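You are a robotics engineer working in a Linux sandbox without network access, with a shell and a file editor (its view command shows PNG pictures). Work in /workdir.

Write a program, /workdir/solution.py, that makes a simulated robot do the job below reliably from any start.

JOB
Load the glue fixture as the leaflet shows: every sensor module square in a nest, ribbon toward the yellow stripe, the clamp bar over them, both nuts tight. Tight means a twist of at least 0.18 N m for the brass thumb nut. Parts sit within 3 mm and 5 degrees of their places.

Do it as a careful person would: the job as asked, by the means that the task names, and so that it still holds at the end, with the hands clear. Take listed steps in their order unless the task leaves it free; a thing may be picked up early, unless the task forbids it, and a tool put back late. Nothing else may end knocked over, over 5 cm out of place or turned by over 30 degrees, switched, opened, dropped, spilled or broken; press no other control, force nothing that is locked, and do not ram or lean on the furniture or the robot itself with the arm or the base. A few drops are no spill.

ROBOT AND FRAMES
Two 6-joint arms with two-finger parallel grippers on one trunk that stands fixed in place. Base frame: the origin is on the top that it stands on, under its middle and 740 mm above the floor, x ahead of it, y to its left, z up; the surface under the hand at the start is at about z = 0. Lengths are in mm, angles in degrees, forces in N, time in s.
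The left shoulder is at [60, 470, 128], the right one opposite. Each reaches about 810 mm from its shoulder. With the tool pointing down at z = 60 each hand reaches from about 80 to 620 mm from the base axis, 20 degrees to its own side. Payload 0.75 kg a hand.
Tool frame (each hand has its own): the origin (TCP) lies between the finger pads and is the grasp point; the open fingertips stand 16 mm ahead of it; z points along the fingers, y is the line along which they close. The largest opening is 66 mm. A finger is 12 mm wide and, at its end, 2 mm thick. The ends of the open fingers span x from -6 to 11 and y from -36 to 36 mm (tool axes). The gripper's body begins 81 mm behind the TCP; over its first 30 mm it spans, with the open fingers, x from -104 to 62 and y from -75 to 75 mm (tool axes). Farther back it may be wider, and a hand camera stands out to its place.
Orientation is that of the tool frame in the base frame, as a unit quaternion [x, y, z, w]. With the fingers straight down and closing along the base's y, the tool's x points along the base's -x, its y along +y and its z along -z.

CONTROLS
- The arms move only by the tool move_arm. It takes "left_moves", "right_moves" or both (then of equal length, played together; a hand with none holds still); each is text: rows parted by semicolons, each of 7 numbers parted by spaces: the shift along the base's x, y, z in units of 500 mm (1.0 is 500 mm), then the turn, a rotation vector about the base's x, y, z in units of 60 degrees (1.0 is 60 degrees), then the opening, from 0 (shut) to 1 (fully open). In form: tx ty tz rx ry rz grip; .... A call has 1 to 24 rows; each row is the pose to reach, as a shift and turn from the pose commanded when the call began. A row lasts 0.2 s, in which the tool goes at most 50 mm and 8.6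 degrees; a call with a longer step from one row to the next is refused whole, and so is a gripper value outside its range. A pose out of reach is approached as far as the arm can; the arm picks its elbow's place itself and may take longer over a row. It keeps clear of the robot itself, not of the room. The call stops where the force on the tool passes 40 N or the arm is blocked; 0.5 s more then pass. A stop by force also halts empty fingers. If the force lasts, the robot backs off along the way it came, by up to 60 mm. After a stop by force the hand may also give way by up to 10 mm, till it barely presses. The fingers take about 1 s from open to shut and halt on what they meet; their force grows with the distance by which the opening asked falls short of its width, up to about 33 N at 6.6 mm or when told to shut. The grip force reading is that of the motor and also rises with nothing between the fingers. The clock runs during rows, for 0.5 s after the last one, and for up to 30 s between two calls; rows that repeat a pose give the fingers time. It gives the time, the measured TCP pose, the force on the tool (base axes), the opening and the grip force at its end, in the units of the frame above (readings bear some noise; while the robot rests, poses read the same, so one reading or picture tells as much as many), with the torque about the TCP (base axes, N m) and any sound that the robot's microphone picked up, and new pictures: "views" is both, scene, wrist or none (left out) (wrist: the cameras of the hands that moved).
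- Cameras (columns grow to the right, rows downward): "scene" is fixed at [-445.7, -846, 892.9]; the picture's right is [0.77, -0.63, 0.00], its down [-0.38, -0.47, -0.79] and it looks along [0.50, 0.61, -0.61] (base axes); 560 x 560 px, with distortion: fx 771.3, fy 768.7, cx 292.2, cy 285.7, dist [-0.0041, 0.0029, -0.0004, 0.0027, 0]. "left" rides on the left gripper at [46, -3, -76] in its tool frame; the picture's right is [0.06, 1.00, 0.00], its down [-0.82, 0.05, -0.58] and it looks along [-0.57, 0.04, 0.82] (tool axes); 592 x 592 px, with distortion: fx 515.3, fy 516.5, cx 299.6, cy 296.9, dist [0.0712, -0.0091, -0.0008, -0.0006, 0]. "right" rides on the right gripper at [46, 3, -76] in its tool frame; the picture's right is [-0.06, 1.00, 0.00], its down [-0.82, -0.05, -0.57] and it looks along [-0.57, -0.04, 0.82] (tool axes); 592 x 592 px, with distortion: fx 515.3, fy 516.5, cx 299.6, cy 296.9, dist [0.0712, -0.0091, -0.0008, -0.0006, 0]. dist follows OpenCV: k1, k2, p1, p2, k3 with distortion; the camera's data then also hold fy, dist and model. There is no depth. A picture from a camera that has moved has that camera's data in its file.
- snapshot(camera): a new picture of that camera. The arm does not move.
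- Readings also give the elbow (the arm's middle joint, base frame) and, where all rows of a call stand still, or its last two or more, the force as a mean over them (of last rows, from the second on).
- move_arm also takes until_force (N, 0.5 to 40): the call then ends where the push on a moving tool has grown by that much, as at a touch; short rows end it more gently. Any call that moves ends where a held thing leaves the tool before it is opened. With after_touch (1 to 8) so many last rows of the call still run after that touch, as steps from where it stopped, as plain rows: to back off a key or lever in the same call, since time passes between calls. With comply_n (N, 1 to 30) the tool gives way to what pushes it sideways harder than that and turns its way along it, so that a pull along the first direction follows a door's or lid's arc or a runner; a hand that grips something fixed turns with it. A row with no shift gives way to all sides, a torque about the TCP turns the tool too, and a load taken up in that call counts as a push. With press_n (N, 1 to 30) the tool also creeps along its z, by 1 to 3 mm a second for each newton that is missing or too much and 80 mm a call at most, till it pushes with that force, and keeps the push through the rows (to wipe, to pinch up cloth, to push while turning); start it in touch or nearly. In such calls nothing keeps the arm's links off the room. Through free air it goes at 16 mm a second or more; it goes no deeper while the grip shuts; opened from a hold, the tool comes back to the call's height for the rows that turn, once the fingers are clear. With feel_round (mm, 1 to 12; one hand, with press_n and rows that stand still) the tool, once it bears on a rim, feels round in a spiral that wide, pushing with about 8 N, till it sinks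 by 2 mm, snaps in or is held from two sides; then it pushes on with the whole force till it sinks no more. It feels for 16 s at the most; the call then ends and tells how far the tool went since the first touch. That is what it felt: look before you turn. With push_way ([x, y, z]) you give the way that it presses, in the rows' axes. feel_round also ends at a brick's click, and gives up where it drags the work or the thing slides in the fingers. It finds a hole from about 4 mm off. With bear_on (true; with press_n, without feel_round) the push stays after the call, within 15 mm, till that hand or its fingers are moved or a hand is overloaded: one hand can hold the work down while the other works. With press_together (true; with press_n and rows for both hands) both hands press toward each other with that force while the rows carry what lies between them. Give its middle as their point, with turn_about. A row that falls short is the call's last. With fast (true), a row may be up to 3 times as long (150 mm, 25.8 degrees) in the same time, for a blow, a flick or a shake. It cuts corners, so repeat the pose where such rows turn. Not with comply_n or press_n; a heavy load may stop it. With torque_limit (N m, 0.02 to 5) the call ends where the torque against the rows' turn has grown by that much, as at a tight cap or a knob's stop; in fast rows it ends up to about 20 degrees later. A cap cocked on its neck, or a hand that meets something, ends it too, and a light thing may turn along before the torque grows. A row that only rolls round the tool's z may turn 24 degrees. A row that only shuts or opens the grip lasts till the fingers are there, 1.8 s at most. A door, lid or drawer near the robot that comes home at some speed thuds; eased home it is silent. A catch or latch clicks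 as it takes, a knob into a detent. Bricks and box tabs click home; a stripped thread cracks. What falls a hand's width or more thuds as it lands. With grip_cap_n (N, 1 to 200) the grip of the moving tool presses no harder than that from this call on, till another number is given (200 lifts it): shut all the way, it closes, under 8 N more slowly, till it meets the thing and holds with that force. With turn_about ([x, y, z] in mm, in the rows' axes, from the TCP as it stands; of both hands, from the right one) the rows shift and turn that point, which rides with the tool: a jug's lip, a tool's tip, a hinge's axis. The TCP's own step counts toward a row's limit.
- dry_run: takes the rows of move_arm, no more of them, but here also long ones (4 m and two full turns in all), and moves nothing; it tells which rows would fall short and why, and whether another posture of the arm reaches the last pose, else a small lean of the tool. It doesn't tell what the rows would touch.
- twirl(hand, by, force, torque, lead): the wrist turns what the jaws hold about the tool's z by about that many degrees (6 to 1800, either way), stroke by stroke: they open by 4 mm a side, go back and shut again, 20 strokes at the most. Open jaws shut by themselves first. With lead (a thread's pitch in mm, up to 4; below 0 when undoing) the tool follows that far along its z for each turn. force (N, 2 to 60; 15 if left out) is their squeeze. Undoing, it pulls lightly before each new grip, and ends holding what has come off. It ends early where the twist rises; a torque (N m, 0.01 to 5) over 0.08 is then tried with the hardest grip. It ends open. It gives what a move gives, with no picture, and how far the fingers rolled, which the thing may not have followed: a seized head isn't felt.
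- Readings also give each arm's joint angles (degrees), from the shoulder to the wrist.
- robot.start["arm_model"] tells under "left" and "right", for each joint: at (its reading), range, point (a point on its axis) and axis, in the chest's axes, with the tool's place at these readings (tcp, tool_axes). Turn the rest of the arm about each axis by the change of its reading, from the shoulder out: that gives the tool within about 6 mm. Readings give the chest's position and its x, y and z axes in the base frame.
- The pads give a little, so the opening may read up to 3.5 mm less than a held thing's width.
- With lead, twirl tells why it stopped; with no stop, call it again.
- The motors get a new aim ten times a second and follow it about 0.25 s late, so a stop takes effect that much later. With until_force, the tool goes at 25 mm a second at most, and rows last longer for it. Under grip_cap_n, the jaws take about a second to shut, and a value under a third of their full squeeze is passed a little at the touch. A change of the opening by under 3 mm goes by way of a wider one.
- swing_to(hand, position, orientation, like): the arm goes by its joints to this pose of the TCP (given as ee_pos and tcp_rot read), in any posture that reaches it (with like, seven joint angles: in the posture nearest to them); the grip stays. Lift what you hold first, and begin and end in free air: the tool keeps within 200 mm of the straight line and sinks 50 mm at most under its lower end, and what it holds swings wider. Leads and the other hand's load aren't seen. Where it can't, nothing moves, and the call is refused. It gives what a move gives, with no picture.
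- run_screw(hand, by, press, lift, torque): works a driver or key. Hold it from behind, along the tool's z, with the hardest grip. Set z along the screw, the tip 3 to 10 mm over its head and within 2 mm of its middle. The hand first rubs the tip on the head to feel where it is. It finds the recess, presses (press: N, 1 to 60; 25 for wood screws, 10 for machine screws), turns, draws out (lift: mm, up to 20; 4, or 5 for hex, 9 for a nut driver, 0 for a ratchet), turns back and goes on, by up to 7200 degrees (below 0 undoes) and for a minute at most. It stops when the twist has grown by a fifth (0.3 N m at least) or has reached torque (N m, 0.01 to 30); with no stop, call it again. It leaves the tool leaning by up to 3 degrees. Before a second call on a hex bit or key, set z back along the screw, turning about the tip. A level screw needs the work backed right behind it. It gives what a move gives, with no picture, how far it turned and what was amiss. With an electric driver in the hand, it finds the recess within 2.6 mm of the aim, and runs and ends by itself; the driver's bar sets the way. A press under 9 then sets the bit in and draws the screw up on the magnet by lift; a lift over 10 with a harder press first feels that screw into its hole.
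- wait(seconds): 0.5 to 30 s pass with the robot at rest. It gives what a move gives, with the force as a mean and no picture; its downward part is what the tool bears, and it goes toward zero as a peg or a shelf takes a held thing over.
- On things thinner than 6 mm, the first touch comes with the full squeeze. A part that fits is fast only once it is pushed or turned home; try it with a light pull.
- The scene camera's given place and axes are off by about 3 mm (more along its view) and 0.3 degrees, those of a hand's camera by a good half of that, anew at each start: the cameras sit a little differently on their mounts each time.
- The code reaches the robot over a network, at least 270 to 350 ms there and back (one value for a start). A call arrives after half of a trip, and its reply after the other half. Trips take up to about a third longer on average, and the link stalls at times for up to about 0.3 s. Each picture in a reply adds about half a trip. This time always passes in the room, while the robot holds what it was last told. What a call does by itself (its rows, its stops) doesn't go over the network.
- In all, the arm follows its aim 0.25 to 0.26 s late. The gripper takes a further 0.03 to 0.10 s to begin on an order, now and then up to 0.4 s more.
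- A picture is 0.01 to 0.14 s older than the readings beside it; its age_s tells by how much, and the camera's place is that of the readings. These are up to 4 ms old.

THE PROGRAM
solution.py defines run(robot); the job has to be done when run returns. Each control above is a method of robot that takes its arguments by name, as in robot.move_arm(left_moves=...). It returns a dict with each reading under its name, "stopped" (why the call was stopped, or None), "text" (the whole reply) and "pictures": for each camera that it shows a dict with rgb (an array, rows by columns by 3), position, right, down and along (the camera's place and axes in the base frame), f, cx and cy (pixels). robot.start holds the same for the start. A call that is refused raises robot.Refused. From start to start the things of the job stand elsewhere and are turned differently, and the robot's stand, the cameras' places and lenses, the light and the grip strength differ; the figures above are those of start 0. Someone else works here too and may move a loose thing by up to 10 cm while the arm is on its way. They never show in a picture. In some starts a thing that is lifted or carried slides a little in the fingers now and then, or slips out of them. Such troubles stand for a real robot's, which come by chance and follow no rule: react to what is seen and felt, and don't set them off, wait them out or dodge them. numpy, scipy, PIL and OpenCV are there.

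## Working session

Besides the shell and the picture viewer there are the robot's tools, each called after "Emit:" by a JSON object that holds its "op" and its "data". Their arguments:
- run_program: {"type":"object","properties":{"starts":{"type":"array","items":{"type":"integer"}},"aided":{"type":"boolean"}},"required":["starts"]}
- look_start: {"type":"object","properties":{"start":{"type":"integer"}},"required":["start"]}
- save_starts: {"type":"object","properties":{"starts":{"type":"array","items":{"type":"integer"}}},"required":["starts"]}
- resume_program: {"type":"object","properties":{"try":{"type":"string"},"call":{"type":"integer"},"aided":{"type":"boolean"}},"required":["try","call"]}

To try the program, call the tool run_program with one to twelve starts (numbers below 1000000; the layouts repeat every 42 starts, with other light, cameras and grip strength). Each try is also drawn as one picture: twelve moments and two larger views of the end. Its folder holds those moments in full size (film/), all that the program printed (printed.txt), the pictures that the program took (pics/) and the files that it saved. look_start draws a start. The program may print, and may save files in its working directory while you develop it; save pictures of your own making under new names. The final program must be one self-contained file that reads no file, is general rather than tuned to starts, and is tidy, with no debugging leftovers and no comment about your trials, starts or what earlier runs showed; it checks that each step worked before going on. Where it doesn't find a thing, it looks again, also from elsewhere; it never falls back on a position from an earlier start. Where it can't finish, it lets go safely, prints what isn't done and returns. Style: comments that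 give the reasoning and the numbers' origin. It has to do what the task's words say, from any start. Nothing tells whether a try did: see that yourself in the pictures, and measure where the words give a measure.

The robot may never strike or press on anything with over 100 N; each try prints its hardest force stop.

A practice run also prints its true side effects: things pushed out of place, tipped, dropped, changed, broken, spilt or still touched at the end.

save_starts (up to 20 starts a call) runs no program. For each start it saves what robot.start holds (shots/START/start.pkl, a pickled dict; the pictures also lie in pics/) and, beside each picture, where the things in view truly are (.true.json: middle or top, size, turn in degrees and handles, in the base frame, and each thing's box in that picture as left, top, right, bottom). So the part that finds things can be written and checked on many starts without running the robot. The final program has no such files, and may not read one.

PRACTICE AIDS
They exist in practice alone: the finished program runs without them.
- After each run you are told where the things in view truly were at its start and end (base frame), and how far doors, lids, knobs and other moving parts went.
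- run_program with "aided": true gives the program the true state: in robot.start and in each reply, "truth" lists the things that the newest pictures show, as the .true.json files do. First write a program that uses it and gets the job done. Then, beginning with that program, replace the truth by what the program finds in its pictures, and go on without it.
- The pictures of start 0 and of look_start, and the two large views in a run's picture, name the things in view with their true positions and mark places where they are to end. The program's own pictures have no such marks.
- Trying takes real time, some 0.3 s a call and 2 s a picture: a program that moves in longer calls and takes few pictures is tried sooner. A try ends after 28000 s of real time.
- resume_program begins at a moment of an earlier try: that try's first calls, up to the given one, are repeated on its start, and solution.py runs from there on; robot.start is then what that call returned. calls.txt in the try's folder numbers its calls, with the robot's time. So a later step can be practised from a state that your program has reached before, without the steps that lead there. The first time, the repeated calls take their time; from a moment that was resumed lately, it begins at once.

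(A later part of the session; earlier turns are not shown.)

```bash
cd /workdir && cat src/30_fitting.py src/35_kinematics.py src/40_arm.py
```

```text
# ---------------------------------------------------------------- fitting a shape to a picture


class Outline:
    """The points where a shape at pose T (in the camera) should show a change of colour in the picture."""

    def __init__(self, picture, shape, T, others=(), spacing=4.0):
        e, eye = shape.edges, np.r_[inv(T)[:3, 3], 1]
        e = e[(e[:, 6:10] @ eye > 0) != (e[:, 10:14] @ eye > 0)]  # one face seen, the other not
        a, b = apply(T, e[:, :3]), apply(T, e[:, 3:6])
        length = np.linalg.norm(unit(a) - unit(b), axis=1) * picture.f
        count = np.where(length > 1, np.ceil(length / spacing), 0).astype(int)
        ids = np.repeat(np.arange(len(e)), count)
        share = (np.arange(len(ids)) - np.repeat(np.cumsum(count) - count, count) + 0.5) / count[ids]
        e = e[ids]
        points = e[:, :3] + share[:, None] * (e[:, 3:6] - e[:, :3])
        seen = apply(T, points)
        keep = (seen[:, 2] > 20) & picture.inside(picture.project(seen), 3)
        e, points, seen = e[keep], points[keep], seen[keep]
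        pixels, piece = picture.project(seen), e[:, 14].astype(int)
        along = unit(picture.project(apply(T, points + 0.1 * unit(e[:, 3:6] - e[:, :3]))) - pixels)
        normal = np.c_[along[:, 1], -along[:, 0]]
        middle = picture.project(apply(T, points + 0.1 * unit(shape.spheres[piece, :3] - points)))
        normal *= -np.sign(((middle - pixels) * normal).sum(1))[:, None]  # outward from the piece
        keep = np.zeros(len(points), bool)
        contrast = np.zeros((len(points), 3))
        if len(points):
            # Keep a point only if its piece is in sight just inside it and something else shows just outside.
            rays = picture.rays(np.vstack([pixels - 1.2 * normal, pixels + 1.2 * normal]))
            inner, outer = cast([(shape, T), *others], rays)[1].reshape(2, -1)
            depth = cast([(shape, T), *others], picture.rays(pixels + 0.3 * normal))[0]
            contrast = picture.palette[outer] - picture.palette[inner]
            keep = ((inner == shape.material[piece]) & (depth > np.linalg.norm(seen, axis=1) - 0.8)
                    & (np.linalg.norm(contrast, axis=1) > 0.25))
        self.points, self.pixels, self.normal = points[keep], pixels[keep], normal[keep]
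        self.contrast, self.piece = contrast[keep], piece[keep]

    def __len__(self):
        return len(self.points)

    def response(self, picture, steps):
        """How well the picture shows each point's change of colour at these steps along its normal (about 0 to 1)."""
        along = np.c_[self.normal[:, 1], -self.normal[:, 0]]
        places = self.pixels[:, None] + self.normal[:, None] * np.r_[steps[0] - 1, steps, steps[-1] + 1][:, None]
        colour = sum(picture.sample(places + k * along[:, None]) for k in (-1, 0, 1)) / 3
        level = cv2.blur(colour, (7, 1)) + 8
        change = colour[:, 2:] - colour[:, :-2]
        way = unit(self.contrast)[:, None]
        relative = change / level[:, 1:-1]
        fitting = (relative * way).sum(2)
        fitting -= 0.5 * np.linalg.norm(relative - fitting[..., None] * way, axis=2)
        # The peak's place is read from the plain change, which unlike the relative one is not drawn to the dark side.
        return fitting / (0.5 * np.linalg.norm(self.contrast, axis=1)[:, None]), (change * way).sum(2)

    def search(self, picture, reach):
        """The offset along each normal to the best matching edge, and that match's weight."""
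        steps = np.arange(-reach - 1, reach + 2.0)
        match, change = self.response(picture, steps)
        peak = (change[:, 1:-1] >= change[:, :-2]) & (change[:, 1:-1] > change[:, 2:])
        worth = np.clip(match[:, 1:-1], 0, 0.7) * peak * np.exp(-0.5 * (steps[1:-1] / (0.8 * reach)) ** 2)
        rows, k = np.arange(len(self)), worth.argmax(1) + 1
        before, at, after = change[rows, k - 1], change[rows, k], change[rows, k + 1]
        offset = steps[k] + np.clip(0.5 * (before - after) / np.minimum(before - 2 * at + after, -1e-6), -0.5, 0.5)
        return offset, np.clip((match[rows, k] - 0.08) / 0.35, 0, 1) * (worth.max(1) > 0)


class Fit:
    """A fitted pose T in the camera, the share of the outline found there, and the pose's covariance."""

    def __init__(self, T, share=0.0, count=0, covariance=None):
        self.T, self.share, self.count = T, share, count
        self.covariance = np.eye(6) * 1e4 if covariance is None else covariance


def fit(picture, shape, T, others=(), prior=None, spread=(30, 30, 30, 10, 10, 10), reaches=(10, 7, 5, 3, 3, 2)):
    """Moves a shape from T till its outline lies on the picture's edges.

    `spread` tells how far (mm, degrees, in the shape's own axes) it may lie from the pose `prior`.
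    """
    prior = T if prior is None else prior
    pull = np.diag(1 / np.square(np.array(spread, float)))
    for reach in reaches:
        line = Outline(picture, shape, T, others)
        if len(line) < 12:
            return Fit(T)
        offset, weight = line.search(picture, reach)
        goal = ((line.pixels + line.normal * offset[:, None]) * line.normal).sum(1)

        def across(U):
            return (picture.project(apply(U, line.points)) * line.normal).sum(1)

        for scale in (reach, 0.6 * reach, 0.4 * reach):
            now = across(T)
            J = np.stack([across(T @ pose(d[:3], d[3:])) - now for d in 0.01 * np.eye(6)], 1) / 0.01
            miss = goal - now
            # Neighbouring points err alike, so each counts as a measurement good to 1.5 px only.
            w = weight / (1 + (miss / max(scale, 0.8)) ** 2) ** 2 / 1.5 ** 2
            away = inv(prior) @ T
            information = J.T @ (J * w[:, None]) + pull
            step = np.linalg.solve(information, J.T @ (w * miss) - pull @ np.r_[away[:3, 3], turn_of(away)])
            T = T @ pose(step[:3], step[3:])
    # The shapes are good to 0.5 mm, which from close by is more than the edges' 1.5 px.
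    found = (weight > 0.25) & (np.abs(goal - across(T)) < np.maximum(1.5, 0.5 * picture.f / apply(T, line.points)[:, 2]))
    return Fit(T, found.mean(), int(found.sum()), np.linalg.inv(information))


def nut_edges():
    """The nut's sharp edges as pairs of points: the bore's mouth, and three rims with 24 teeth each."""
    rings = []
    for radii, z, count in (((3.35, 3.35), 15, 16), ((12.3, 11.7), 15, 48), ((13, 12.35), 14.3, 48), ((13, 12.35), 5.7, 48)):
        a, r = np.arange(count + 1) * 2 * np.pi / count, np.resize(radii, count + 1)
        points = np.c_[r * np.cos(a), r * np.sin(a), np.full(count + 1, z)]
        rings.append(np.stack([points[:-1], points[1:]], 1))
    return np.vstack(rings)


def fit_teeth(picture, T, rough):
    """The pose of a nut seen from close by, `rough` mm about T. It mirrors its surroundings, so any edge counts.

    The share tells how far the best pose stands out from the others: about 1 for a nut, under 0.7 for none.
    """
    edges, eye = nut_edges(), inv(T)[:3, 3]
    middles = edges.mean(1)
    edges = edges[(middles[:, 2] > 10) | (((eye - middles) * unit(middles * (1, 1, 0))).sum(1) > 15)] - (0, 0, 15)
    top, sight = T @ pose((0, 0, 15)), unit(eye - (0, 0, 15))
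    slopes = [cv2.Sobel(picture.image, -1, dx, 1 - dx) / 8 for dx in (1, 0)]

    def varied(x):
        """x holds shifts in the top's plane and along the line of sight, and a turn; each unit is about a pixel."""
        return top @ pose(0.2 * np.r_[x[:2], 0] + x[2] * sight, x[3:])

    def strength(x, shifts=np.zeros((1, 2))):
        a, b = np.moveaxis(picture.project(apply(varied(x), edges)), 1, 0)
        places = np.stack([a + t * (b - a) for t in (0.2, 0.5, 0.8)]).reshape(1, -1, 2) + shifts[:, None]
        gx, gy = (picture.sample(places, slope).reshape(len(shifts), 3, -1, 3).mean(1) for slope in slopes)
        along = unit(b - a)
        return np.sqrt(np.linalg.norm(gx * along[:, 1:] - gy * along[:, :1], axis=2)).mean(1)

    def grid(half, step):
        line = np.arange(-half, half + step, step) * picture.f / top[2, 3]
        return np.stack(np.meshgrid(line, line), -1).reshape(-1, 2)

    shifts = grid(rough, 0.3)
    starts = [np.array([0, 0, depth, 0, 0, yaw]) for depth in np.linspace(-rough, rough, 3) * 0.7 for yaw in range(0, 15, 3)]
    coarse = np.array([strength(x, shifts) for x in starts])
    found = []
    for k in np.argsort(-coarse.max(1))[:3]:
        ray = inv(top)[:3, :3] @ picture.rays(picture.project(top[:3, 3]) + shifts[coarse[k].argmax()])[0]
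        start = starts[k] + np.r_[(inv(top)[:2, 3] - ray[:2] * inv(top)[2, 3] / ray[2]) / 0.2, 0, 0, 0, 0]
        simplex = start + 1.5 * np.vstack([np.zeros(6), np.eye(6)])
        found.append(minimize(lambda x: -strength(x)[0], start, method="Nelder-Mead",
                              options={"initial_simplex": simplex, "xatol": 0.1, "fatol": 1e-3}))
    best = min(found, key=lambda result: result.fun)
    U = varied(best.x) @ pose((0, 0, -15))
    return Fit(U @ flat(0, 0, 0, -yaw_of(inv(T) @ U)), -0.55 * (best.fun / np.median(strength(best.x, grid(6, 1))) + 1), len(edges))


# ---------------------------------------------------------------- kinematics
# Joints: waist, shoulder, elbow, forearm roll, wrist pitch, wrist roll. Lengths and ranges are those of
# robot.start["arm_model"]. `side` is +1 for the left arm and -1 for the right, its mirror image.
SHOULDER = np.array([60.0, 470.0, 128.0])
UPPER_ARM, FOREARM, HAND = (59.55, 0.0, 300.0), 300.0, 200.0
JOINT_LOW = np.array([-175, -104, 2, -175, -105, -175.0])
JOINT_HIGH = np.array([175, 70, 178, 175, 126, 175.0])
DOWN = pose(turn=(0, 180, 0))  # fingers down, closing along y, the camera on the -x side
FLANGE = pose(turn=(0, 90, 0))  # from the wrist's axes to the tool's


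def about(axis, angle, shift=(0, 0, 0)):
    c, s = np.cos(np.radians(angle)), np.sin(np.radians(angle))
    i, j = (axis + 1) % 3, (axis + 2) % 3
    T = np.eye(4)
    T[i, i], T[i, j], T[j, i], T[j, j] = c, -s, s, c
    T[:3, 3] = shift
    return T


def elbow_frame(side, q):
    return about(2, -side * q[0], SHOULDER * (1, side, 1)) @ about(1, q[1]) @ about(1, q[2] - 90, UPPER_ARM)


def forward(side, q):
    wrist = about(0, -side * q[3], (FOREARM, 0, 0)) @ about(1, q[4]) @ about(0, -side * q[5])
    return elbow_frame(side, q) @ wrist @ about(1, 90, (HAND, 0, 0))


def inverse(side, T):
    """The joint angles (elbow up, wrist bent down) for a tool pose, or None where the arm is too short."""
    x, y, z = T[:3, 3] - HAND * T[:3, 2] - SHOULDER * (1, side, 1)
    upper, bend = norm(UPPER_ARM), np.degrees(np.arctan2(UPPER_ARM[0], UPPER_ARM[2]))
    cosine = (x * x + y * y + z * z - upper ** 2 - FOREARM ** 2) / (2 * upper * FOREARM)
    if abs(cosine) >= 1:
        return None
    fold = np.arccos(cosine)
    lean = np.arctan2(np.hypot(x, y), z) - np.arctan2(FOREARM * np.sin(fold), upper + FOREARM * cosine)
    q = [-side * np.degrees(np.arctan2(y, x)), np.degrees(lean) - bend, np.degrees(fold) + bend]
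    R = elbow_frame(side, q)[:3, :3].T @ T[:3, :3] @ FLANGE[:3, :3].T
    a, b, c = np.degrees([np.arctan2(R[1, 0], -R[2, 0]), np.arccos(np.clip(R[0, 0], -1, 1)),
                          np.arctan2(R[0, 1], R[0, 2])])
    return np.array(q + [-side * a, b, -side * c])


def outward_of(side, T):
    """The level line from the arm's shoulder to a pose."""
    return (T[:3, 3] - SHOULDER * (1, side, 1)) * (1, 1, 0)


def difference(A, B):
    """Shift and turn, in base axes, from pose B to pose A."""
    return np.r_[A[:3, 3] - B[:3, 3], turn_of(A @ inv(B))]


def jacobian(side, q, frame=np.eye(4)):
    """How a frame on the tool shifts and turns per degree of each joint."""
    here = forward(side, q) @ frame
    return np.stack([difference(forward(side, q + step) @ frame, here) / 0.01 for step in 0.01 * np.eye(6)], 1)


def reach(side, T, margin=6.0):
    """As inverse, but None also where a joint would come within `margin` degrees of its end or the elbow of straight."""
    q = inverse(side, T)
    fine = q is not None and (q > JOINT_LOW + margin).all() and (q < JOINT_HIGH - margin).all()
    return q if fine and q[2] > 22 + 2 * margin and q[4] > 5 else None


# ---------------------------------------------------------------- arms
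FULL_OPENING = 66.0
ROW_SHIFT, ROW_TURN = 36.0, 6.5  # three quarters of what a row may do
SLOW = 0.06  # the pace of fine moves, 2 mm a row: a jerk would scatter the joints over their dead bands


class Trouble(Exception):
    """A step did not work; the caller looks again and tries anew."""


def sag(q):
    """By how many degrees the arm's weight bends each joint. This and `friction` are fitted to their lag in free air."""
    upper, fore = np.sin(np.radians([q[1] + 11, q[1] + q[2]]))  # the links' levers
    return np.array([0, 0.94 * upper + 0.6 * fore, 0.45 * fore, 0, 0, 0])


def friction(q):
    """Half of each joint's dead band, which widens with its load; a tenth is left off, so that moves end short."""
    return 0.9 * (np.array([0.17, 0.16, 0.26, 0.12, 0.1, 0.13]) + np.array([0, 0.57, 0.29, 0, 0, 0]) * np.abs(sag(q)))


def rows_between(A, B):
    d = difference(B, A)
    return max(norm(d[:3]) / ROW_SHIFT, norm(d[3:]) / ROW_TURN)


def subdivided(path, step):
    """The joint angles along a path after its first point, no joint changing by more than `step` at a time."""
    return [a + t * (b - a) for a, b in zip(path, path[1:])
            for t in np.linspace(0, 1, int(np.abs(b - a).max() / step) + 2)[1:]]


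class Arm:
    """One arm. `joints` and `tool` tell where it truly is: its readings plus the offsets found with the camera."""

    def __init__(self, robot, name):
        self.robot, self.name, self.side = robot, name, 1 if name == "left" else -1
        self.offsets = np.zeros(6)
        self.lead = np.zeros(6)  # how far the command stands ahead of the joints, their sag left aside
        self.push = np.zeros(6)  # the part of that lead which presses on something
        self.facing = DOWN  # the commanded orientation: the sum of all turns since the start, when it is straight down
        self.opening = FULL_OPENING
        self.load = None  # the thing in the fingers, with its pose in the tool's frame
        self.bench = np.array(COLOURS["table"], float)
        self.note(robot.start)
        # The camera sits a little differently on its mount than it is given, so find the fingers in its picture.
        picture = Picture(robot.start["pictures"][name])
        given = inv(forward(self.side, self.read)) @ picture.pose
        fingers = fit(picture, finger_shape(self.width), inv(given), spread=(2, 2, 2, 0.2, 0.2, 0.2),
                      reaches=(25, 15, 8, 4, 3, 2))
        self.mount = inv(fingers.T) if fingers.share > 0.4 else given

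    def note(self, reply):
        # The third of the seven angles is a dummy. They are rounded to 0.1 degree; the tool's place is finer.
        q = np.delete(reply[self.name + "_joint angles"], 2)
        rest = reply[self.name + "_ee_pos"] - forward(self.side, q)[:3, 3]
        self.read, self.width = q + np.linalg.pinv(jacobian(self.side, q)[:3]) @ rest, reply[self.name + "_width"]
        return reply

    @property
    def joints(self):
        return self.read + self.offsets

    @property
    def tool(self):
        return forward(self.side, self.joints)

    @property
    def twist(self):
        """The last joint's angle, counted clockwise."""
        return -self.side * self.read[5]

    @property
    def aim(self):
        """Where the tool would go if what it presses on gave way."""
        return forward(self.side, self.joints + self.push)

    def rows(self, moves):
        rows = np.c_[np.array(moves) / np.repeat((500, 60), 3), np.full(len(moves), self.opening / FULL_OPENING)]
        return {self.name + "_moves": ";".join(" ".join(f"{v:.5f}" for v in row) for row in rows)}

    def moves(self, commands):
        """Joint commands (as read, the lead included) as shifts and turns from the last command."""
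        origin, *poses = [forward(self.side, q - sag(q)) for q in [self.read + self.lead, *commands]]
        return [difference(T, origin) for T in poses]

    def allowed(self, T):
        """Asks the robot, which keeps a margin of its own from the arm's base, whether it would go to a pose near it."""
        outward = unit(outward_of(self.side, T))
        ends = [inverse(self.side, moved(T, *(out * outward + (0, 0, up)))) for out, up in ((130, 80), (-3, -3))]
        if any(q is None for q in ends):
            return False
        path = np.vstack([np.linspace(self.joints, ends[0], 12), np.linspace(*ends, 8)]) - self.offsets
        short = self.robot.dry_run(**self.rows(self.moves(path))).get(self.name + " hand would fall short") or ""
        return str(len(path)) not in short.split("(")[0].replace(",", " ").split()

    def play(self, moves, **options):
        """Sends rows of shifts and turns. A stop puts the command where the tool is, so the sag becomes a lead."""
        try:
            reply = self.note(self.robot.move_arm(**self.rows(moves), **options))
        except self.robot.Refused as refusal:
            raise Trouble(f"the {self.name} arm refused a move ({refusal})") from None
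        self.facing = pose(turn=moves[-1][3:]) @ self.facing
        stopped = reply["stopped"] or "out of reach" in reply["text"] and "out of reach"
        if stopped:
            self.facing, self.lead, self.push = forward(self.side, self.read), sag(self.read), np.zeros(6)
            if "torque_limit" not in options or "torque" not in stopped:
                raise Trouble(f"the {self.name} arm was stopped ({stopped})")
        return reply

    def send(self, commands, **options):
        reply = self.play(self.moves(commands), **options)
        self.lead = commands[-1] - self.read
        return reply

    def roll(self, angle, step=20, **options):
        """Turns the last joint alone, clockwise as seen from behind, and tells whether a twist stopped it.

        The axis is the commanded one: about the sagging tool's own axis the other joints would have to move too.
        """
        calls = int(abs(angle) / step / 23) + 1
        for _ in range(calls):
            turns, before = np.linspace(0, angle / calls, int(abs(angle) / calls / step) + 2)[1:], self.read
            if self.play([np.r_[0, 0, 0, turn * self.facing[:3, 2]] for turn in turns], **options)["stopped"]:
                return True
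            self.lead[:5] += (before - self.read)[:5]
        return False

    def relax(self):
        """Takes the command back to the joints. Nothing moves, but the arm neither presses nor creeps any more."""
        self.send([self.read + share * self.lead for share in (0.67, 0.33, 0)])
        self.lead, self.push = np.zeros((2, 6))

    def follow(self, path, touching=False, pace=1.0):
        """Moves through true joint angles, each joint's command leading by its friction.

        In touch, the way that was not gone is kept as the push. In free air it is forgotten, so that the next move
        corrects it.
        """
        before, commands, last, way = self.read, [self.read + self.lead], self.joints + self.push, np.zeros(6)
        for q in subdivided([last, *path], 2.0):
            moving = np.abs(q - last) > np.maximum(0.05, friction(q) / 5)
            way, last = np.where(moving, np.sign(q - last), way), np.where(moving, q, last)
            commands.append(q - self.offsets + np.where(way, way * friction(q), self.lead - self.push))
        poses = [forward(self.side, q) for q in commands]
        length = np.cumsum([0] + [rows_between(a, b) + 1e-6 for a, b in zip(poses, poses[1:])]) / pace
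        # Start and end gently: a row covers a third of the usual way, the next two thirds.
        count = int(np.ceil(length[-1] + 2 * min(length[-1], 1)))
        steps = np.minimum(np.minimum(np.arange(1, count + 1), np.arange(count, 0, -1)), 3)
        marks = np.cumsum(steps) / steps.sum() * length[-1]
        commands = np.array([np.interp(marks, length, column) for column in np.transpose(commands)]).T
        for part in np.array_split(commands, np.ceil(count / 22)):
            self.send(part)
        self.push = (path[-1] - self.joints) * touching
        # A joint that has slid stands at the edge of its dead band, wherever it has come to rest.
        band, slid = friction(self.read), way * (self.read - before) > 0.15
        self.lead = self.push + np.where(slid, way * band, np.clip(self.lead - self.push, -band, band))

    def line(self, T):
        """The joint angles along the straight way to a tool pose."""
        here = self.aim
        d = difference(T, here)
        count = int(3 * rows_between(here, T)) + 1
        path = [reach(self.side, pose(here[:3, 3] + t * d[:3], t * d[3:]) @ pose(turn=turn_of(here)), 0)
                for t in np.arange(1, count + 1) / count]
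        if any(q is None for q in path):
            raise Trouble(f"the {self.name} arm cannot go straight to {T[:3, 3].round()}")
        return path

    def move(self, T, **options):
        self.follow(self.line(T), **options)

    def settle(self, T):
        """Comes to a pose from above, so that the shoulder, which has by far the most friction, need not turn back."""
        for k in range(5):
            miss = difference(T, self.tool)
            aside = k < 2 and (norm(miss[:2]) > 2.5 or norm(miss[3:]) > 1.5)
            if aside or not -8 < miss[2] < 1.5:
                self.move(moved(T, z=4), pace=2 * SLOW)
            elif miss[2] < -1.2:
                self.move(moved(self.tool, z=miss[2] + 0.3), pace=SLOW)
        self.nudge(T)

    def nudge(self, T, touching=False):
        """Takes out a small miss sideways and in yaw with the wrist alone; the waist slips in steps of over 1 mm."""
        tips, wanted = pose((0, 0, TIP_Z)), [0, 1, 5]
        if not touching:
            self.relax()
        for _ in range(1 if touching else 4):
            miss = difference(T @ tips, self.tool @ tips)[wanted]
            if norm(miss * (1, 1, 2)) < (0.35 if self.load else 0.9):  # open fingers have room to spare
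                break
            step = np.linalg.solve(jacobian(self.side, self.joints, tips)[wanted, 3:], miss)
            self.follow([self.joints + self.push + np.r_[0, 0, 0, step]], touching, SLOW / 2)

    def hold(self, **options):
        """One row that stands still."""
        before = self.read
        reply = self.send([self.read + self.lead], **options)
        self.push = (self.push + before - self.read) * self.push.any()
        return reply

    def set_opening(self, opening):
        self.opening = float(np.clip(opening, 0, FULL_OPENING))
        self.hold()

    def look(self):
        return View(self, self.hold(views="wrist")["pictures"][self.name])
```

```bash
cd /workdir && cat src/45_views.py src/50_scene.py
```

```text
# ---------------------------------------------------------------- finding things by their colours
LIGHT, DARK, YELLOW, BLUE, GREEN = range(5)


def ramp(x, zero, one):
    return np.clip((x - zero) / (one - zero), 0, 1)


class View(Picture):
    """A hand camera's picture. Its place follows the arm's offsets, also those found after it was taken."""

    def __init__(self, arm, data):
        super().__init__(data)
        self.arm, self.read = arm, arm.read
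        self.fingers = (finger_shape(arm.width), inv(arm.mount))
        # The green bench top gives the white balance. Its excess of green is the same in warm and in cold light.
        r, g, b = np.moveaxis(np.log(self.image + 4), 2, 0)
        bench = (np.abs(2 * g - r - b - 0.39) < 0.13) & (np.abs(r - b) < 0.45) & (g > np.log(60))
        if bench.mean() > 0.08:
            arm.bench = np.median(self.image[bench], axis=0)
        r, g, b = np.moveaxis(np.log(self.image * (COLOURS["table"] / arm.bench) + 4), 2, 0)
        level = np.exp((r + g + b) / 3) / np.mean(COLOURS["table"])
        yellow, blue = ramp(r - b, 0.15, 0.35) * ramp(level, 0.35, 0.5), ramp(b - r, 0.3, 0.45)
        dark = ramp(level, 0.85, 0.65) * np.maximum(ramp(g - r, 0.2, 0.12), ramp(level, 0.55, 0.4))
        green = ramp(g - r, 0.1, 0.18) * (1 - blue) * (1 - dark)
        light = ramp(level, 0.75, 0.95) * (1 - np.maximum(np.maximum(yellow, blue), green))
        self.kinds = np.dstack([light, dark * (1 - yellow) * (1 - blue), yellow, blue, green]).astype(np.float32)
        grid = np.stack(np.meshgrid(np.arange(2, self.width, 4), np.arange(2, self.height, 4)), -1)
        covered = np.isfinite(cast([self.fingers], self.rays(grid))[0]).reshape(grid.shape[:2])
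        covered = cv2.dilate(covered.astype(np.uint8), np.ones((3, 3)))
        self.clear = 1 - cv2.resize(covered, (self.width, self.height)).astype(np.float32)

    def hues(self):
        """This view with its hues stressed over its brightness, which misleads where brass glints or a shadow falls."""
        def stressed(colours):
            logs = np.log(colours + 6)
            return 2 * logs - 1.55 * logs.mean(-1, keepdims=True) + 2.5

        view = copy.copy(self)
        view.image = np.exp(stressed(self.image * (COLOURS["table"] / self.arm.bench))).astype(np.float32)
        view.palette = stressed(np.exp(self.palette))
        return view

    def camera_at(self, offsets):
        return forward(self.arm.side, self.read + offsets) @ self.arm.mount

    @property
    def camera(self):
        return self.camera_at(self.arm.offsets)

    def pixels(self, points):
        return self.project(apply(inv(self.camera), points))

    def shows(self, points):
        """Which of these points are inside the picture and not behind a finger."""
        pixels = self.pixels(points)
        return self.inside(pixels) & (self.sample(pixels[None], self.clear)[0] > 0.5)

    def from_above(self, corner, size, cell, z):
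        """The kinds of colour and the visible part of a level patch at height z, as maps indexed [x, y]."""
        x, y = np.meshgrid(*(corner[k] + cell * np.arange(size[k]) for k in (0, 1)), indexing="ij")
        pixels = self.pixels(np.dstack([x, y, np.full_like(x, z)]))
        seen = self.sample(pixels, self.clear) * self.inside(pixels).astype(np.float32)
        return np.dstack([self.sample(pixels, self.kinds[..., k].copy()) * seen for k in range(5)]), seen


def rect(x, y, half_x, half_y, middle_x=0):
    return (np.abs(x - middle_x) < half_x) & (np.abs(y) < half_y)


# A pattern lists regions of a thing's top view as (kind of colour, whether it should be there, region).
def fixture_pattern(x, y):
    return [(LIGHT, True, rect(x, y, 46, 136) & ~rect(x, y, 38, 101, 12)), (DARK, True, rect(x, y, 24, 99)),
            (YELLOW, True, rect(x, y, 8, 99, 37)), (LIGHT, False, rect(x, y, 62, 152) & ~rect(x, y, 51, 141))]


def module_pattern(x, y):
    lens = np.hypot(x, y) < 8
    return [(LIGHT, True, rect(x, y, 16, 10) & ~lens), (DARK, True, lens),
            (LIGHT, False, rect(x, y, 24, 18) & ~rect(x, y, 18, 12))]


def bar_pattern(x, y):
    return [(DARK, True, rect(x, y, 22, 129) & ~rect(x, y, 16, 100, 9)), (YELLOW, True, rect(x, y, 3, 100, 20.3)),
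            (DARK, False, rect(x, y, 36, 143) & ~rect(x, y, 27, 134))]


def nut_pattern(x, y):
    r = np.hypot(x, y)
    return [(YELLOW, True, (r > 4) & (r < 12)), (YELLOW, False, (r > 17) & (r < 22))]


def tray_pattern(x, y):
    return [(BLUE, True, rect(x, y, 43, 98)), (BLUE, False, rect(x, y, 58, 113) & ~rect(x, y, 47, 102))]


def leaflet_pattern(x, y):
    """Only the foot of the card, since its upper part lies elsewhere in each view."""
    return [(LIGHT, True, rect(x, y, 15, 205, 17)), (GREEN, True, rect(x, y, 15, 205, -17)),
            (GREEN, True, rect(x, y, 12, 240, 10) & (np.abs(y) > 214))]


class Kind:
    """A kind of thing: its shape and its pattern, which lies at height `top` and is sought on a grid of `cell` mm."""

    def __init__(self, name, shape, pattern=None, top=0, cell=5, yaws=()):
        self.name, self.shape, self.top, self.cell, self.yaws = name, shape, top, cell, yaws
        self.radius = np.hypot(*shape.corners[:, :2].T).max()
        self.low, self.high = shape.corners.min(0), shape.corners.max(0)
        line = cell * np.arange(-(self.radius + 20) // cell + 1, (self.radius + 20) // cell + 1)
        x, y = np.meshgrid(line, line, indexing="ij")
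        self.masks = [[(kind, there, (mask / mask.sum()).astype(np.float32))
                       for kind, there, mask in pattern(x * c + y * s, y * c - x * s)]
                      for c, s in zip(np.cos(np.radians(yaws)), np.sin(np.radians(yaws)))]

    def spot(self, views, z=0.0, near=None, within=None, most=6, least=0.1):
        """The best matches of the pattern for a thing standing at height z, as (score, pose), best first."""
        corners = np.vstack([view.on_plane([(u, v) for u in (0, view.width) for v in (0, view.height)], z, view.camera)
                             for view in views])[:, :2]
        low, high = np.clip((corners.min(0) - self.radius / 2, corners.max(0) + self.radius / 2), *BENCH)
        if near is not None:
            low, high = np.clip((near[:2] - within - self.radius - 15, near[:2] + within + self.radius + 15), low, high)
        size = ((high - low) // self.cell).astype(int) + 1
        kinds, seen = map(sum, zip(*(view.from_above(low, size, self.cell, z + self.top) for view in views)))
        kinds, seen = kinds / np.maximum(seen, 1e-3)[..., None], np.minimum(seen, 1)
        scores = []
        for regions in self.masks:
            # What no view shows counts as a poor match, but not as a contradiction.
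            scores.append(np.prod([0.3 + cv2.filter2D(((kinds[..., kind] if there else 1 - kinds[..., kind]) - 0.3) * seen,
                                                      -1, mask, borderType=cv2.BORDER_CONSTANT)
                                   for kind, there, mask in regions], axis=0))
        best, yaw = np.max(scores, axis=0), self.yaws[np.argmax(scores, axis=0)]
        found = []
        while len(found) < most and best.max() > least:
            i, j = np.unravel_index(best.argmax(), best.shape)
            place = low + self.cell * np.array([i, j])
            if near is None or norm(place - near[:2]) < within:
                found.append((best[i, j], flat(*place, z, yaw[i, j])))
            cv2.circle(best, (int(j), int(i)), int(max(20, self.radius / 2) / self.cell), 0, -1)
        return found


BENCH = np.array([[-150.0, -750.0], [650.0, 750.0]])  # all that a hand can reach
FIXTURE = Kind("fixture", fixture_shape(), fixture_pattern, 14, 5, np.arange(0, 360, 5))
MODULE = Kind("sensor module", module_shape(), module_pattern, 12, 2, np.arange(0, 180, 15))
BAR = Kind("clamp bar", bar_shape(), bar_pattern, 8, 3, np.arange(0, 360, 3))
NUT = Kind("thumb nut", nut_shape(), nut_pattern, 13, 2, np.zeros(1))
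TRAY = Kind("tray", Shape([("tray", box(-45, 45, -100, 100, 0, 8))]), tray_pattern, 8, 3, np.arange(0, 180, 3))
LEAFLET = Kind("leaflet", leaflet_shape(), leaflet_pattern, 0, 4, np.arange(-90, 90, 2))
STAND = Kind("robot's stand", stand_shape())

# How much each kind of colour (light, dark, yellow, blue, green) speaks for a material of the module.
EVIDENCE = np.zeros((len(COLOURS) + 1, 5), np.float32)
EVIDENCE[[MATERIAL[name] for name in ("housing", "lens", "board", "plug")]] = [
    (1, -0.3, -1, -1, -1), (-0.7, 0.7, 0, -1, -1), (-0.7, 0.2, 0, -1, 0.3), (0, 0, 0, 4, 0)]


def align_module(view, poses, slide=12, half=34):
    """Draws a module as this view would show it in each pose, slides it to match, and returns the poses, best first."""
    middle, z = poses[0][:2, 3], poses[0][2, 3] + MODULE.top
    kinds, _ = view.from_above(middle - half - slide, [2 * (half + slide) + 1] * 2, 1, z)
    x, y = np.meshgrid(*(m + np.arange(-half, half + 1) for m in middle), indexing="ij")
    eye = inv(view.camera)
    rays = unit(apply(eye, np.c_[x.ravel(), y.ravel(), np.full(x.size, z)]))
    found = []
    for T in poses:
        piece = MODULE.shape.cast(eye @ T, rays)[1].reshape(x.shape)
        drawn = EVIDENCE[np.where(piece < 0, -1, MODULE.shape.material[piece])]
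        score = sum(cv2.matchTemplate(kinds[..., k].copy(), drawn[..., k].copy(), cv2.TM_CCORR) for k in range(5))
        shift = np.array(np.unravel_index(score.argmax(), score.shape)) - slide
        found.append((score.max() / drawn.max(2).sum(), pose((*shift, 0)) @ T))
    return sorted(found, key=lambda match: -match[0])


# ---------------------------------------------------------------- what lies where


class Thing:
    """A thing at pose T. `count` tells on how many outline points that rests; `placed`, that it is where it belongs."""

    def __init__(self, kind, T, count=0):
        self.kind, self.T, self.count, self.placed = kind, T, count, False

    @property
    def place(self):
        return self.T[:3, 3]


class Calibration:
    """A Kalman filter for both arms' joint offsets and the fixture's x, y and yaw, fed with sights of the fixture.

    The offsets drift with the posture and the load, so the newest sight rules where the hand is working.
    """

    def __init__(self, arms, fixture):
        self.arms, self.fixture = arms, fixture
        self.covariance = np.diag(np.r_[np.full(12, 2.0), 100, 100, 20] ** 2)
        self.postures = {}

    def update(self, view, seen):
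        arm, k = view.arm, 6 * self.arms.index(view.arm)
        own = slice(k, k + 6)
        travel = norm((view.read - self.postures.get(arm, view.read))[:5])
        self.postures[arm] = view.read
        self.covariance[own, own] += np.eye(6) * (0.06 ** 2 + (0.004 * travel) ** 2)
        prior = np.r_[self.arms[0].offsets, self.arms[1].offsets, self.fixture.place[:2], yaw_of(self.fixture.T)]
        noise = seen.covariance + np.diag(np.repeat((0.15, 0.05), 3) ** 2)

        def miss(x):
            away = inv(view.camera_at(x[own]) @ seen.T) @ flat(x[12], x[13], 0, x[14])
            return np.r_[away[:3, 3], turn_of(away)]

        x = prior
        for _ in range(3):
            H = np.stack([miss(x + d) - miss(x) for d in 0.01 * np.eye(15)], 1) / 0.01
            gain = self.covariance @ H.T @ np.linalg.inv(H @ self.covariance @ H.T + noise)
            x = prior - gain @ (miss(x) + H @ (prior - x))
        self.covariance -= gain @ H @ self.covariance
        self.arms[0].offsets, self.arms[1].offsets, self.fixture.T = x[:6], x[6:12], flat(x[12], x[13], 0, x[14])


def level(T):
    return flat(*T[:3, 3], yaw_of(T))


# A fit counts as a sight of the thing from this share and number of outline points on. Look-alikes (a nest's rim,
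# the trunk's foot, a bar that is matched one window off) stay below.
CONVINCING = {FIXTURE: (0.6, 150), MODULE: (0.5, 25), BAR: (0.62, 100), NUT: (0.8, 18)}


def convincing(kind, seen, expected=False):
    """Where the thing is known to have been, no look-alike is to be feared and less will do."""
    return seen.share > CONVINCING[kind][0] * (0.75 if expected else 1) and seen.count >= CONVINCING[kind][1]


class Scene:
    """What is known of the bench: the fixture, the leaflet, the tray and the parts that are not in a hand."""

    def __init__(self, arms):
        self.arms, self.things = arms, [Thing(STAND, np.eye(4))]
        self.fixture = self.calibration = None
        self.lost = []  # where parts that have gone missing were last known to be

    def all(self, kind):
        return [thing for thing in self.things if thing.kind is kind]

    def loose(self, kind):
        return [thing for thing in self.all(kind) if not thing.placed]

    def lose(self, part):
        self.things.remove(part)
        self.lost.append(part.place)

    def on_fixture(self, point):
        x, y, _ = apply(inv(self.fixture.T), point)
        return abs(x) < 44 and abs(y) < 134

    def on_stud(self, T):
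        """Whether a nut at pose T has its bore over a stud."""
        x, y, z = apply(inv(self.fixture.T), T[:3, 3])
        return min(np.hypot(x, y - stud) for stud in STUD_YS) < 3 and COLLAR_TOP < z < STUD_TOP

    def behind(self, view, leave_out=()):
        """The fingers, their load and the known things near the line of sight, as shapes in the camera."""
        eye, load = inv(view.camera), view.arm.load
        shapes = [(thing.kind.shape, eye @ thing.T) for thing in self.things
                  if thing not in leave_out and thing.kind is not STAND and view.inside(view.pixels(thing.place), -900)]
        if load and load not in leave_out:
            shapes.append((load.kind.shape, inv(view.arm.mount) @ load.T))
        return shapes + [view.fingers]

    def measure(self, view, kind, guesses, spread, leave_out=(), rough=6.0):
        """The best fit from these poses, which may be `rough` mm off."""
        guesses = [inv(view.camera) @ T for T in guesses]
        distance = norm(guesses[0][:3, 3])
        if kind is NUT and distance < 140:
            fits = [fit_teeth(view, T, rough + 1.5) for T in guesses]
        else:
            picture, others = view.hues() if kind in (BAR, NUT) else view, self.behind(view, leave_out)
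            reaches = np.geomspace(np.clip(rough * view.f / distance, 5, 24), 2, 6).round().astype(int)
            fits = [fit(picture, kind.shape, T, others, spread=spread, reaches=reaches) for T in guesses]
        return max(fits, key=lambda f: f.share * np.sqrt(f.count))

    def find_fixture(self, views):
        """Finds the fixture in views whose cameras may still be some centimetres off, and calibrates the arms by it."""
        sights = [(view, self.measure(view, FIXTURE, [T], (30, 30, 30, 10, 10, 10), [self.fixture], 12))
                  for view in views for _, T in FIXTURE.spot([view], most=1, least=0.04)]
        for view, seen in sorted(sights, key=lambda sight: -sight[1].count):
            if seen.share > 0.75 and seen.count > 300:
                if self.fixture is None:
                    self.fixture = Thing(FIXTURE, level(view.camera @ seen.T))
                    self.calibration = Calibration(self.arms, self.fixture)
                    self.things.append(self.fixture)
                if abs(yaw_of(inv(self.fixture.T) @ view.camera @ seen.T)) < 20:
                    self.calibrate(view, seen)

    def calibrate(self, view, seen):
        before = self.fixture.T
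        self.calibration.update(view, seen)
        for thing in self.things:
            if thing.placed:
                thing.T = self.fixture.T @ inv(before) @ thing.T

    def locate_hand(self, view):
        """Sets the arm's offsets by the fixture, and tells whether this view shows enough of it."""
        seen = self.measure(view, FIXTURE, [self.fixture.T], (8, 8, 8, 3, 3, 3), [self.fixture], 4)
        if convincing(FIXTURE, seen):
            self.calibrate(view, seen)
        return convincing(FIXTURE, seen)

    def find_bystanders(self, views):
        """The leaflet and the tray only have to be kept clear of, so their rough places will do."""
        for kind in (LEAFLET, TRAY):
            for _, T in kind.spot(views, most=1, least=0.3):
                self.things = [thing for thing in self.things if thing.kind is not kind] + [Thing(kind, T)]

    def hidden(self, view, point, kinds=(LEAFLET, STAND)):
        """Whether the line of sight to a point meets a thing of these kinds."""
        eye = inv(view.camera)
        shapes = [(thing.kind.shape, eye @ thing.T) for thing in self.things if thing.kind in kinds]
        return np.isfinite(cast(shapes, unit(apply(eye, [point])))[0][0])

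    def fit_part(self, view, kind, T, leave_out, expected=False):
        """The part that lies near pose T as this view shows it, or None."""
        guesses, tilt = [T], 10 if self.on_fixture(T[:3, 3]) else 2
        if kind is MODULE:
            # From afar a module is little more than a grey box, so its ribbon's end is told by trying both.
            matches = align_module(view, [level(T) @ flat(0, 0, 0, yaw) for yaw in range(0, 360, 10)])
            if matches[0][0] < 0.4:
                return None
            guesses = [matches[0][1], next(U for _, U in matches if abs(yaw_of(inv(U) @ matches[0][1])) > 120)]
        spread = (20, 20, 5, tilt, tilt, 0.01 if kind is NUT else 20)
        seen = self.measure(view, kind, guesses, spread, leave_out, 3 if kind is MODULE else 6)
        seen = self.measure(view, kind, [view.camera @ seen.T], spread, leave_out, 2)
        part = Thing(kind, view.camera @ seen.T, seen.count)
        return part if convincing(kind, seen, expected) and tilt_of(part.T) < 8 + 1.5 * tilt else None

    def detect(self, view, kind, near=None, within=None):
        """Adds the loose parts of this kind that the view shows, or betters the places of those already known."""
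        eye = view.camera[:3, 3]
        for _, T in kind.spot([view], near=near, within=within, most=2 if kind is BAR else 6):
            # The pattern was sought at table height; along the same line of sight it may lie on the fixture.
            top = T[:3, 3] + (0, 0, kind.top)
            raised = top + (eye - top) * NEST_FLOOR / (eye - top)[2]
            if self.on_fixture(raised):
                T[:3, 3] = raised - (0, 0, kind.top - 2)
            same = self.at(kind, T)
            # Parts printed on the leaflet do not count.
            if self.hidden(view, top) or any(thing.placed for thing in same):
                continue
            part = self.fit_part(view, kind, T, same)
            same = self.at(kind, part.T) if part else []
            if part and all(part.count > thing.count and not thing.placed for thing in same):
                self.things = [thing for thing in self.things if thing not in same] + [part]

    def at(self, kind, T):
        """The known parts that a part at pose T would be the same as: two of them cannot lie that close."""
        return [thing for thing in self.all(kind) if norm((thing.place - T[:3, 3])[:2]) < min(kind.radius + 8, 90)]

    def gaps(self, balls, leave_out=(), limit=30.0):
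        """The distance from these balls to each thing; that to the bystanders less the doubt about their places."""
        doubt = {LEAFLET: 12, TRAY: 2}
        return np.array([limit] + [thing.kind.shape.gap(thing.T, balls, limit + doubt.get(thing.kind, 0))
                                   - doubt.get(thing.kind, 0) for thing in self.things if thing not in leave_out])
```

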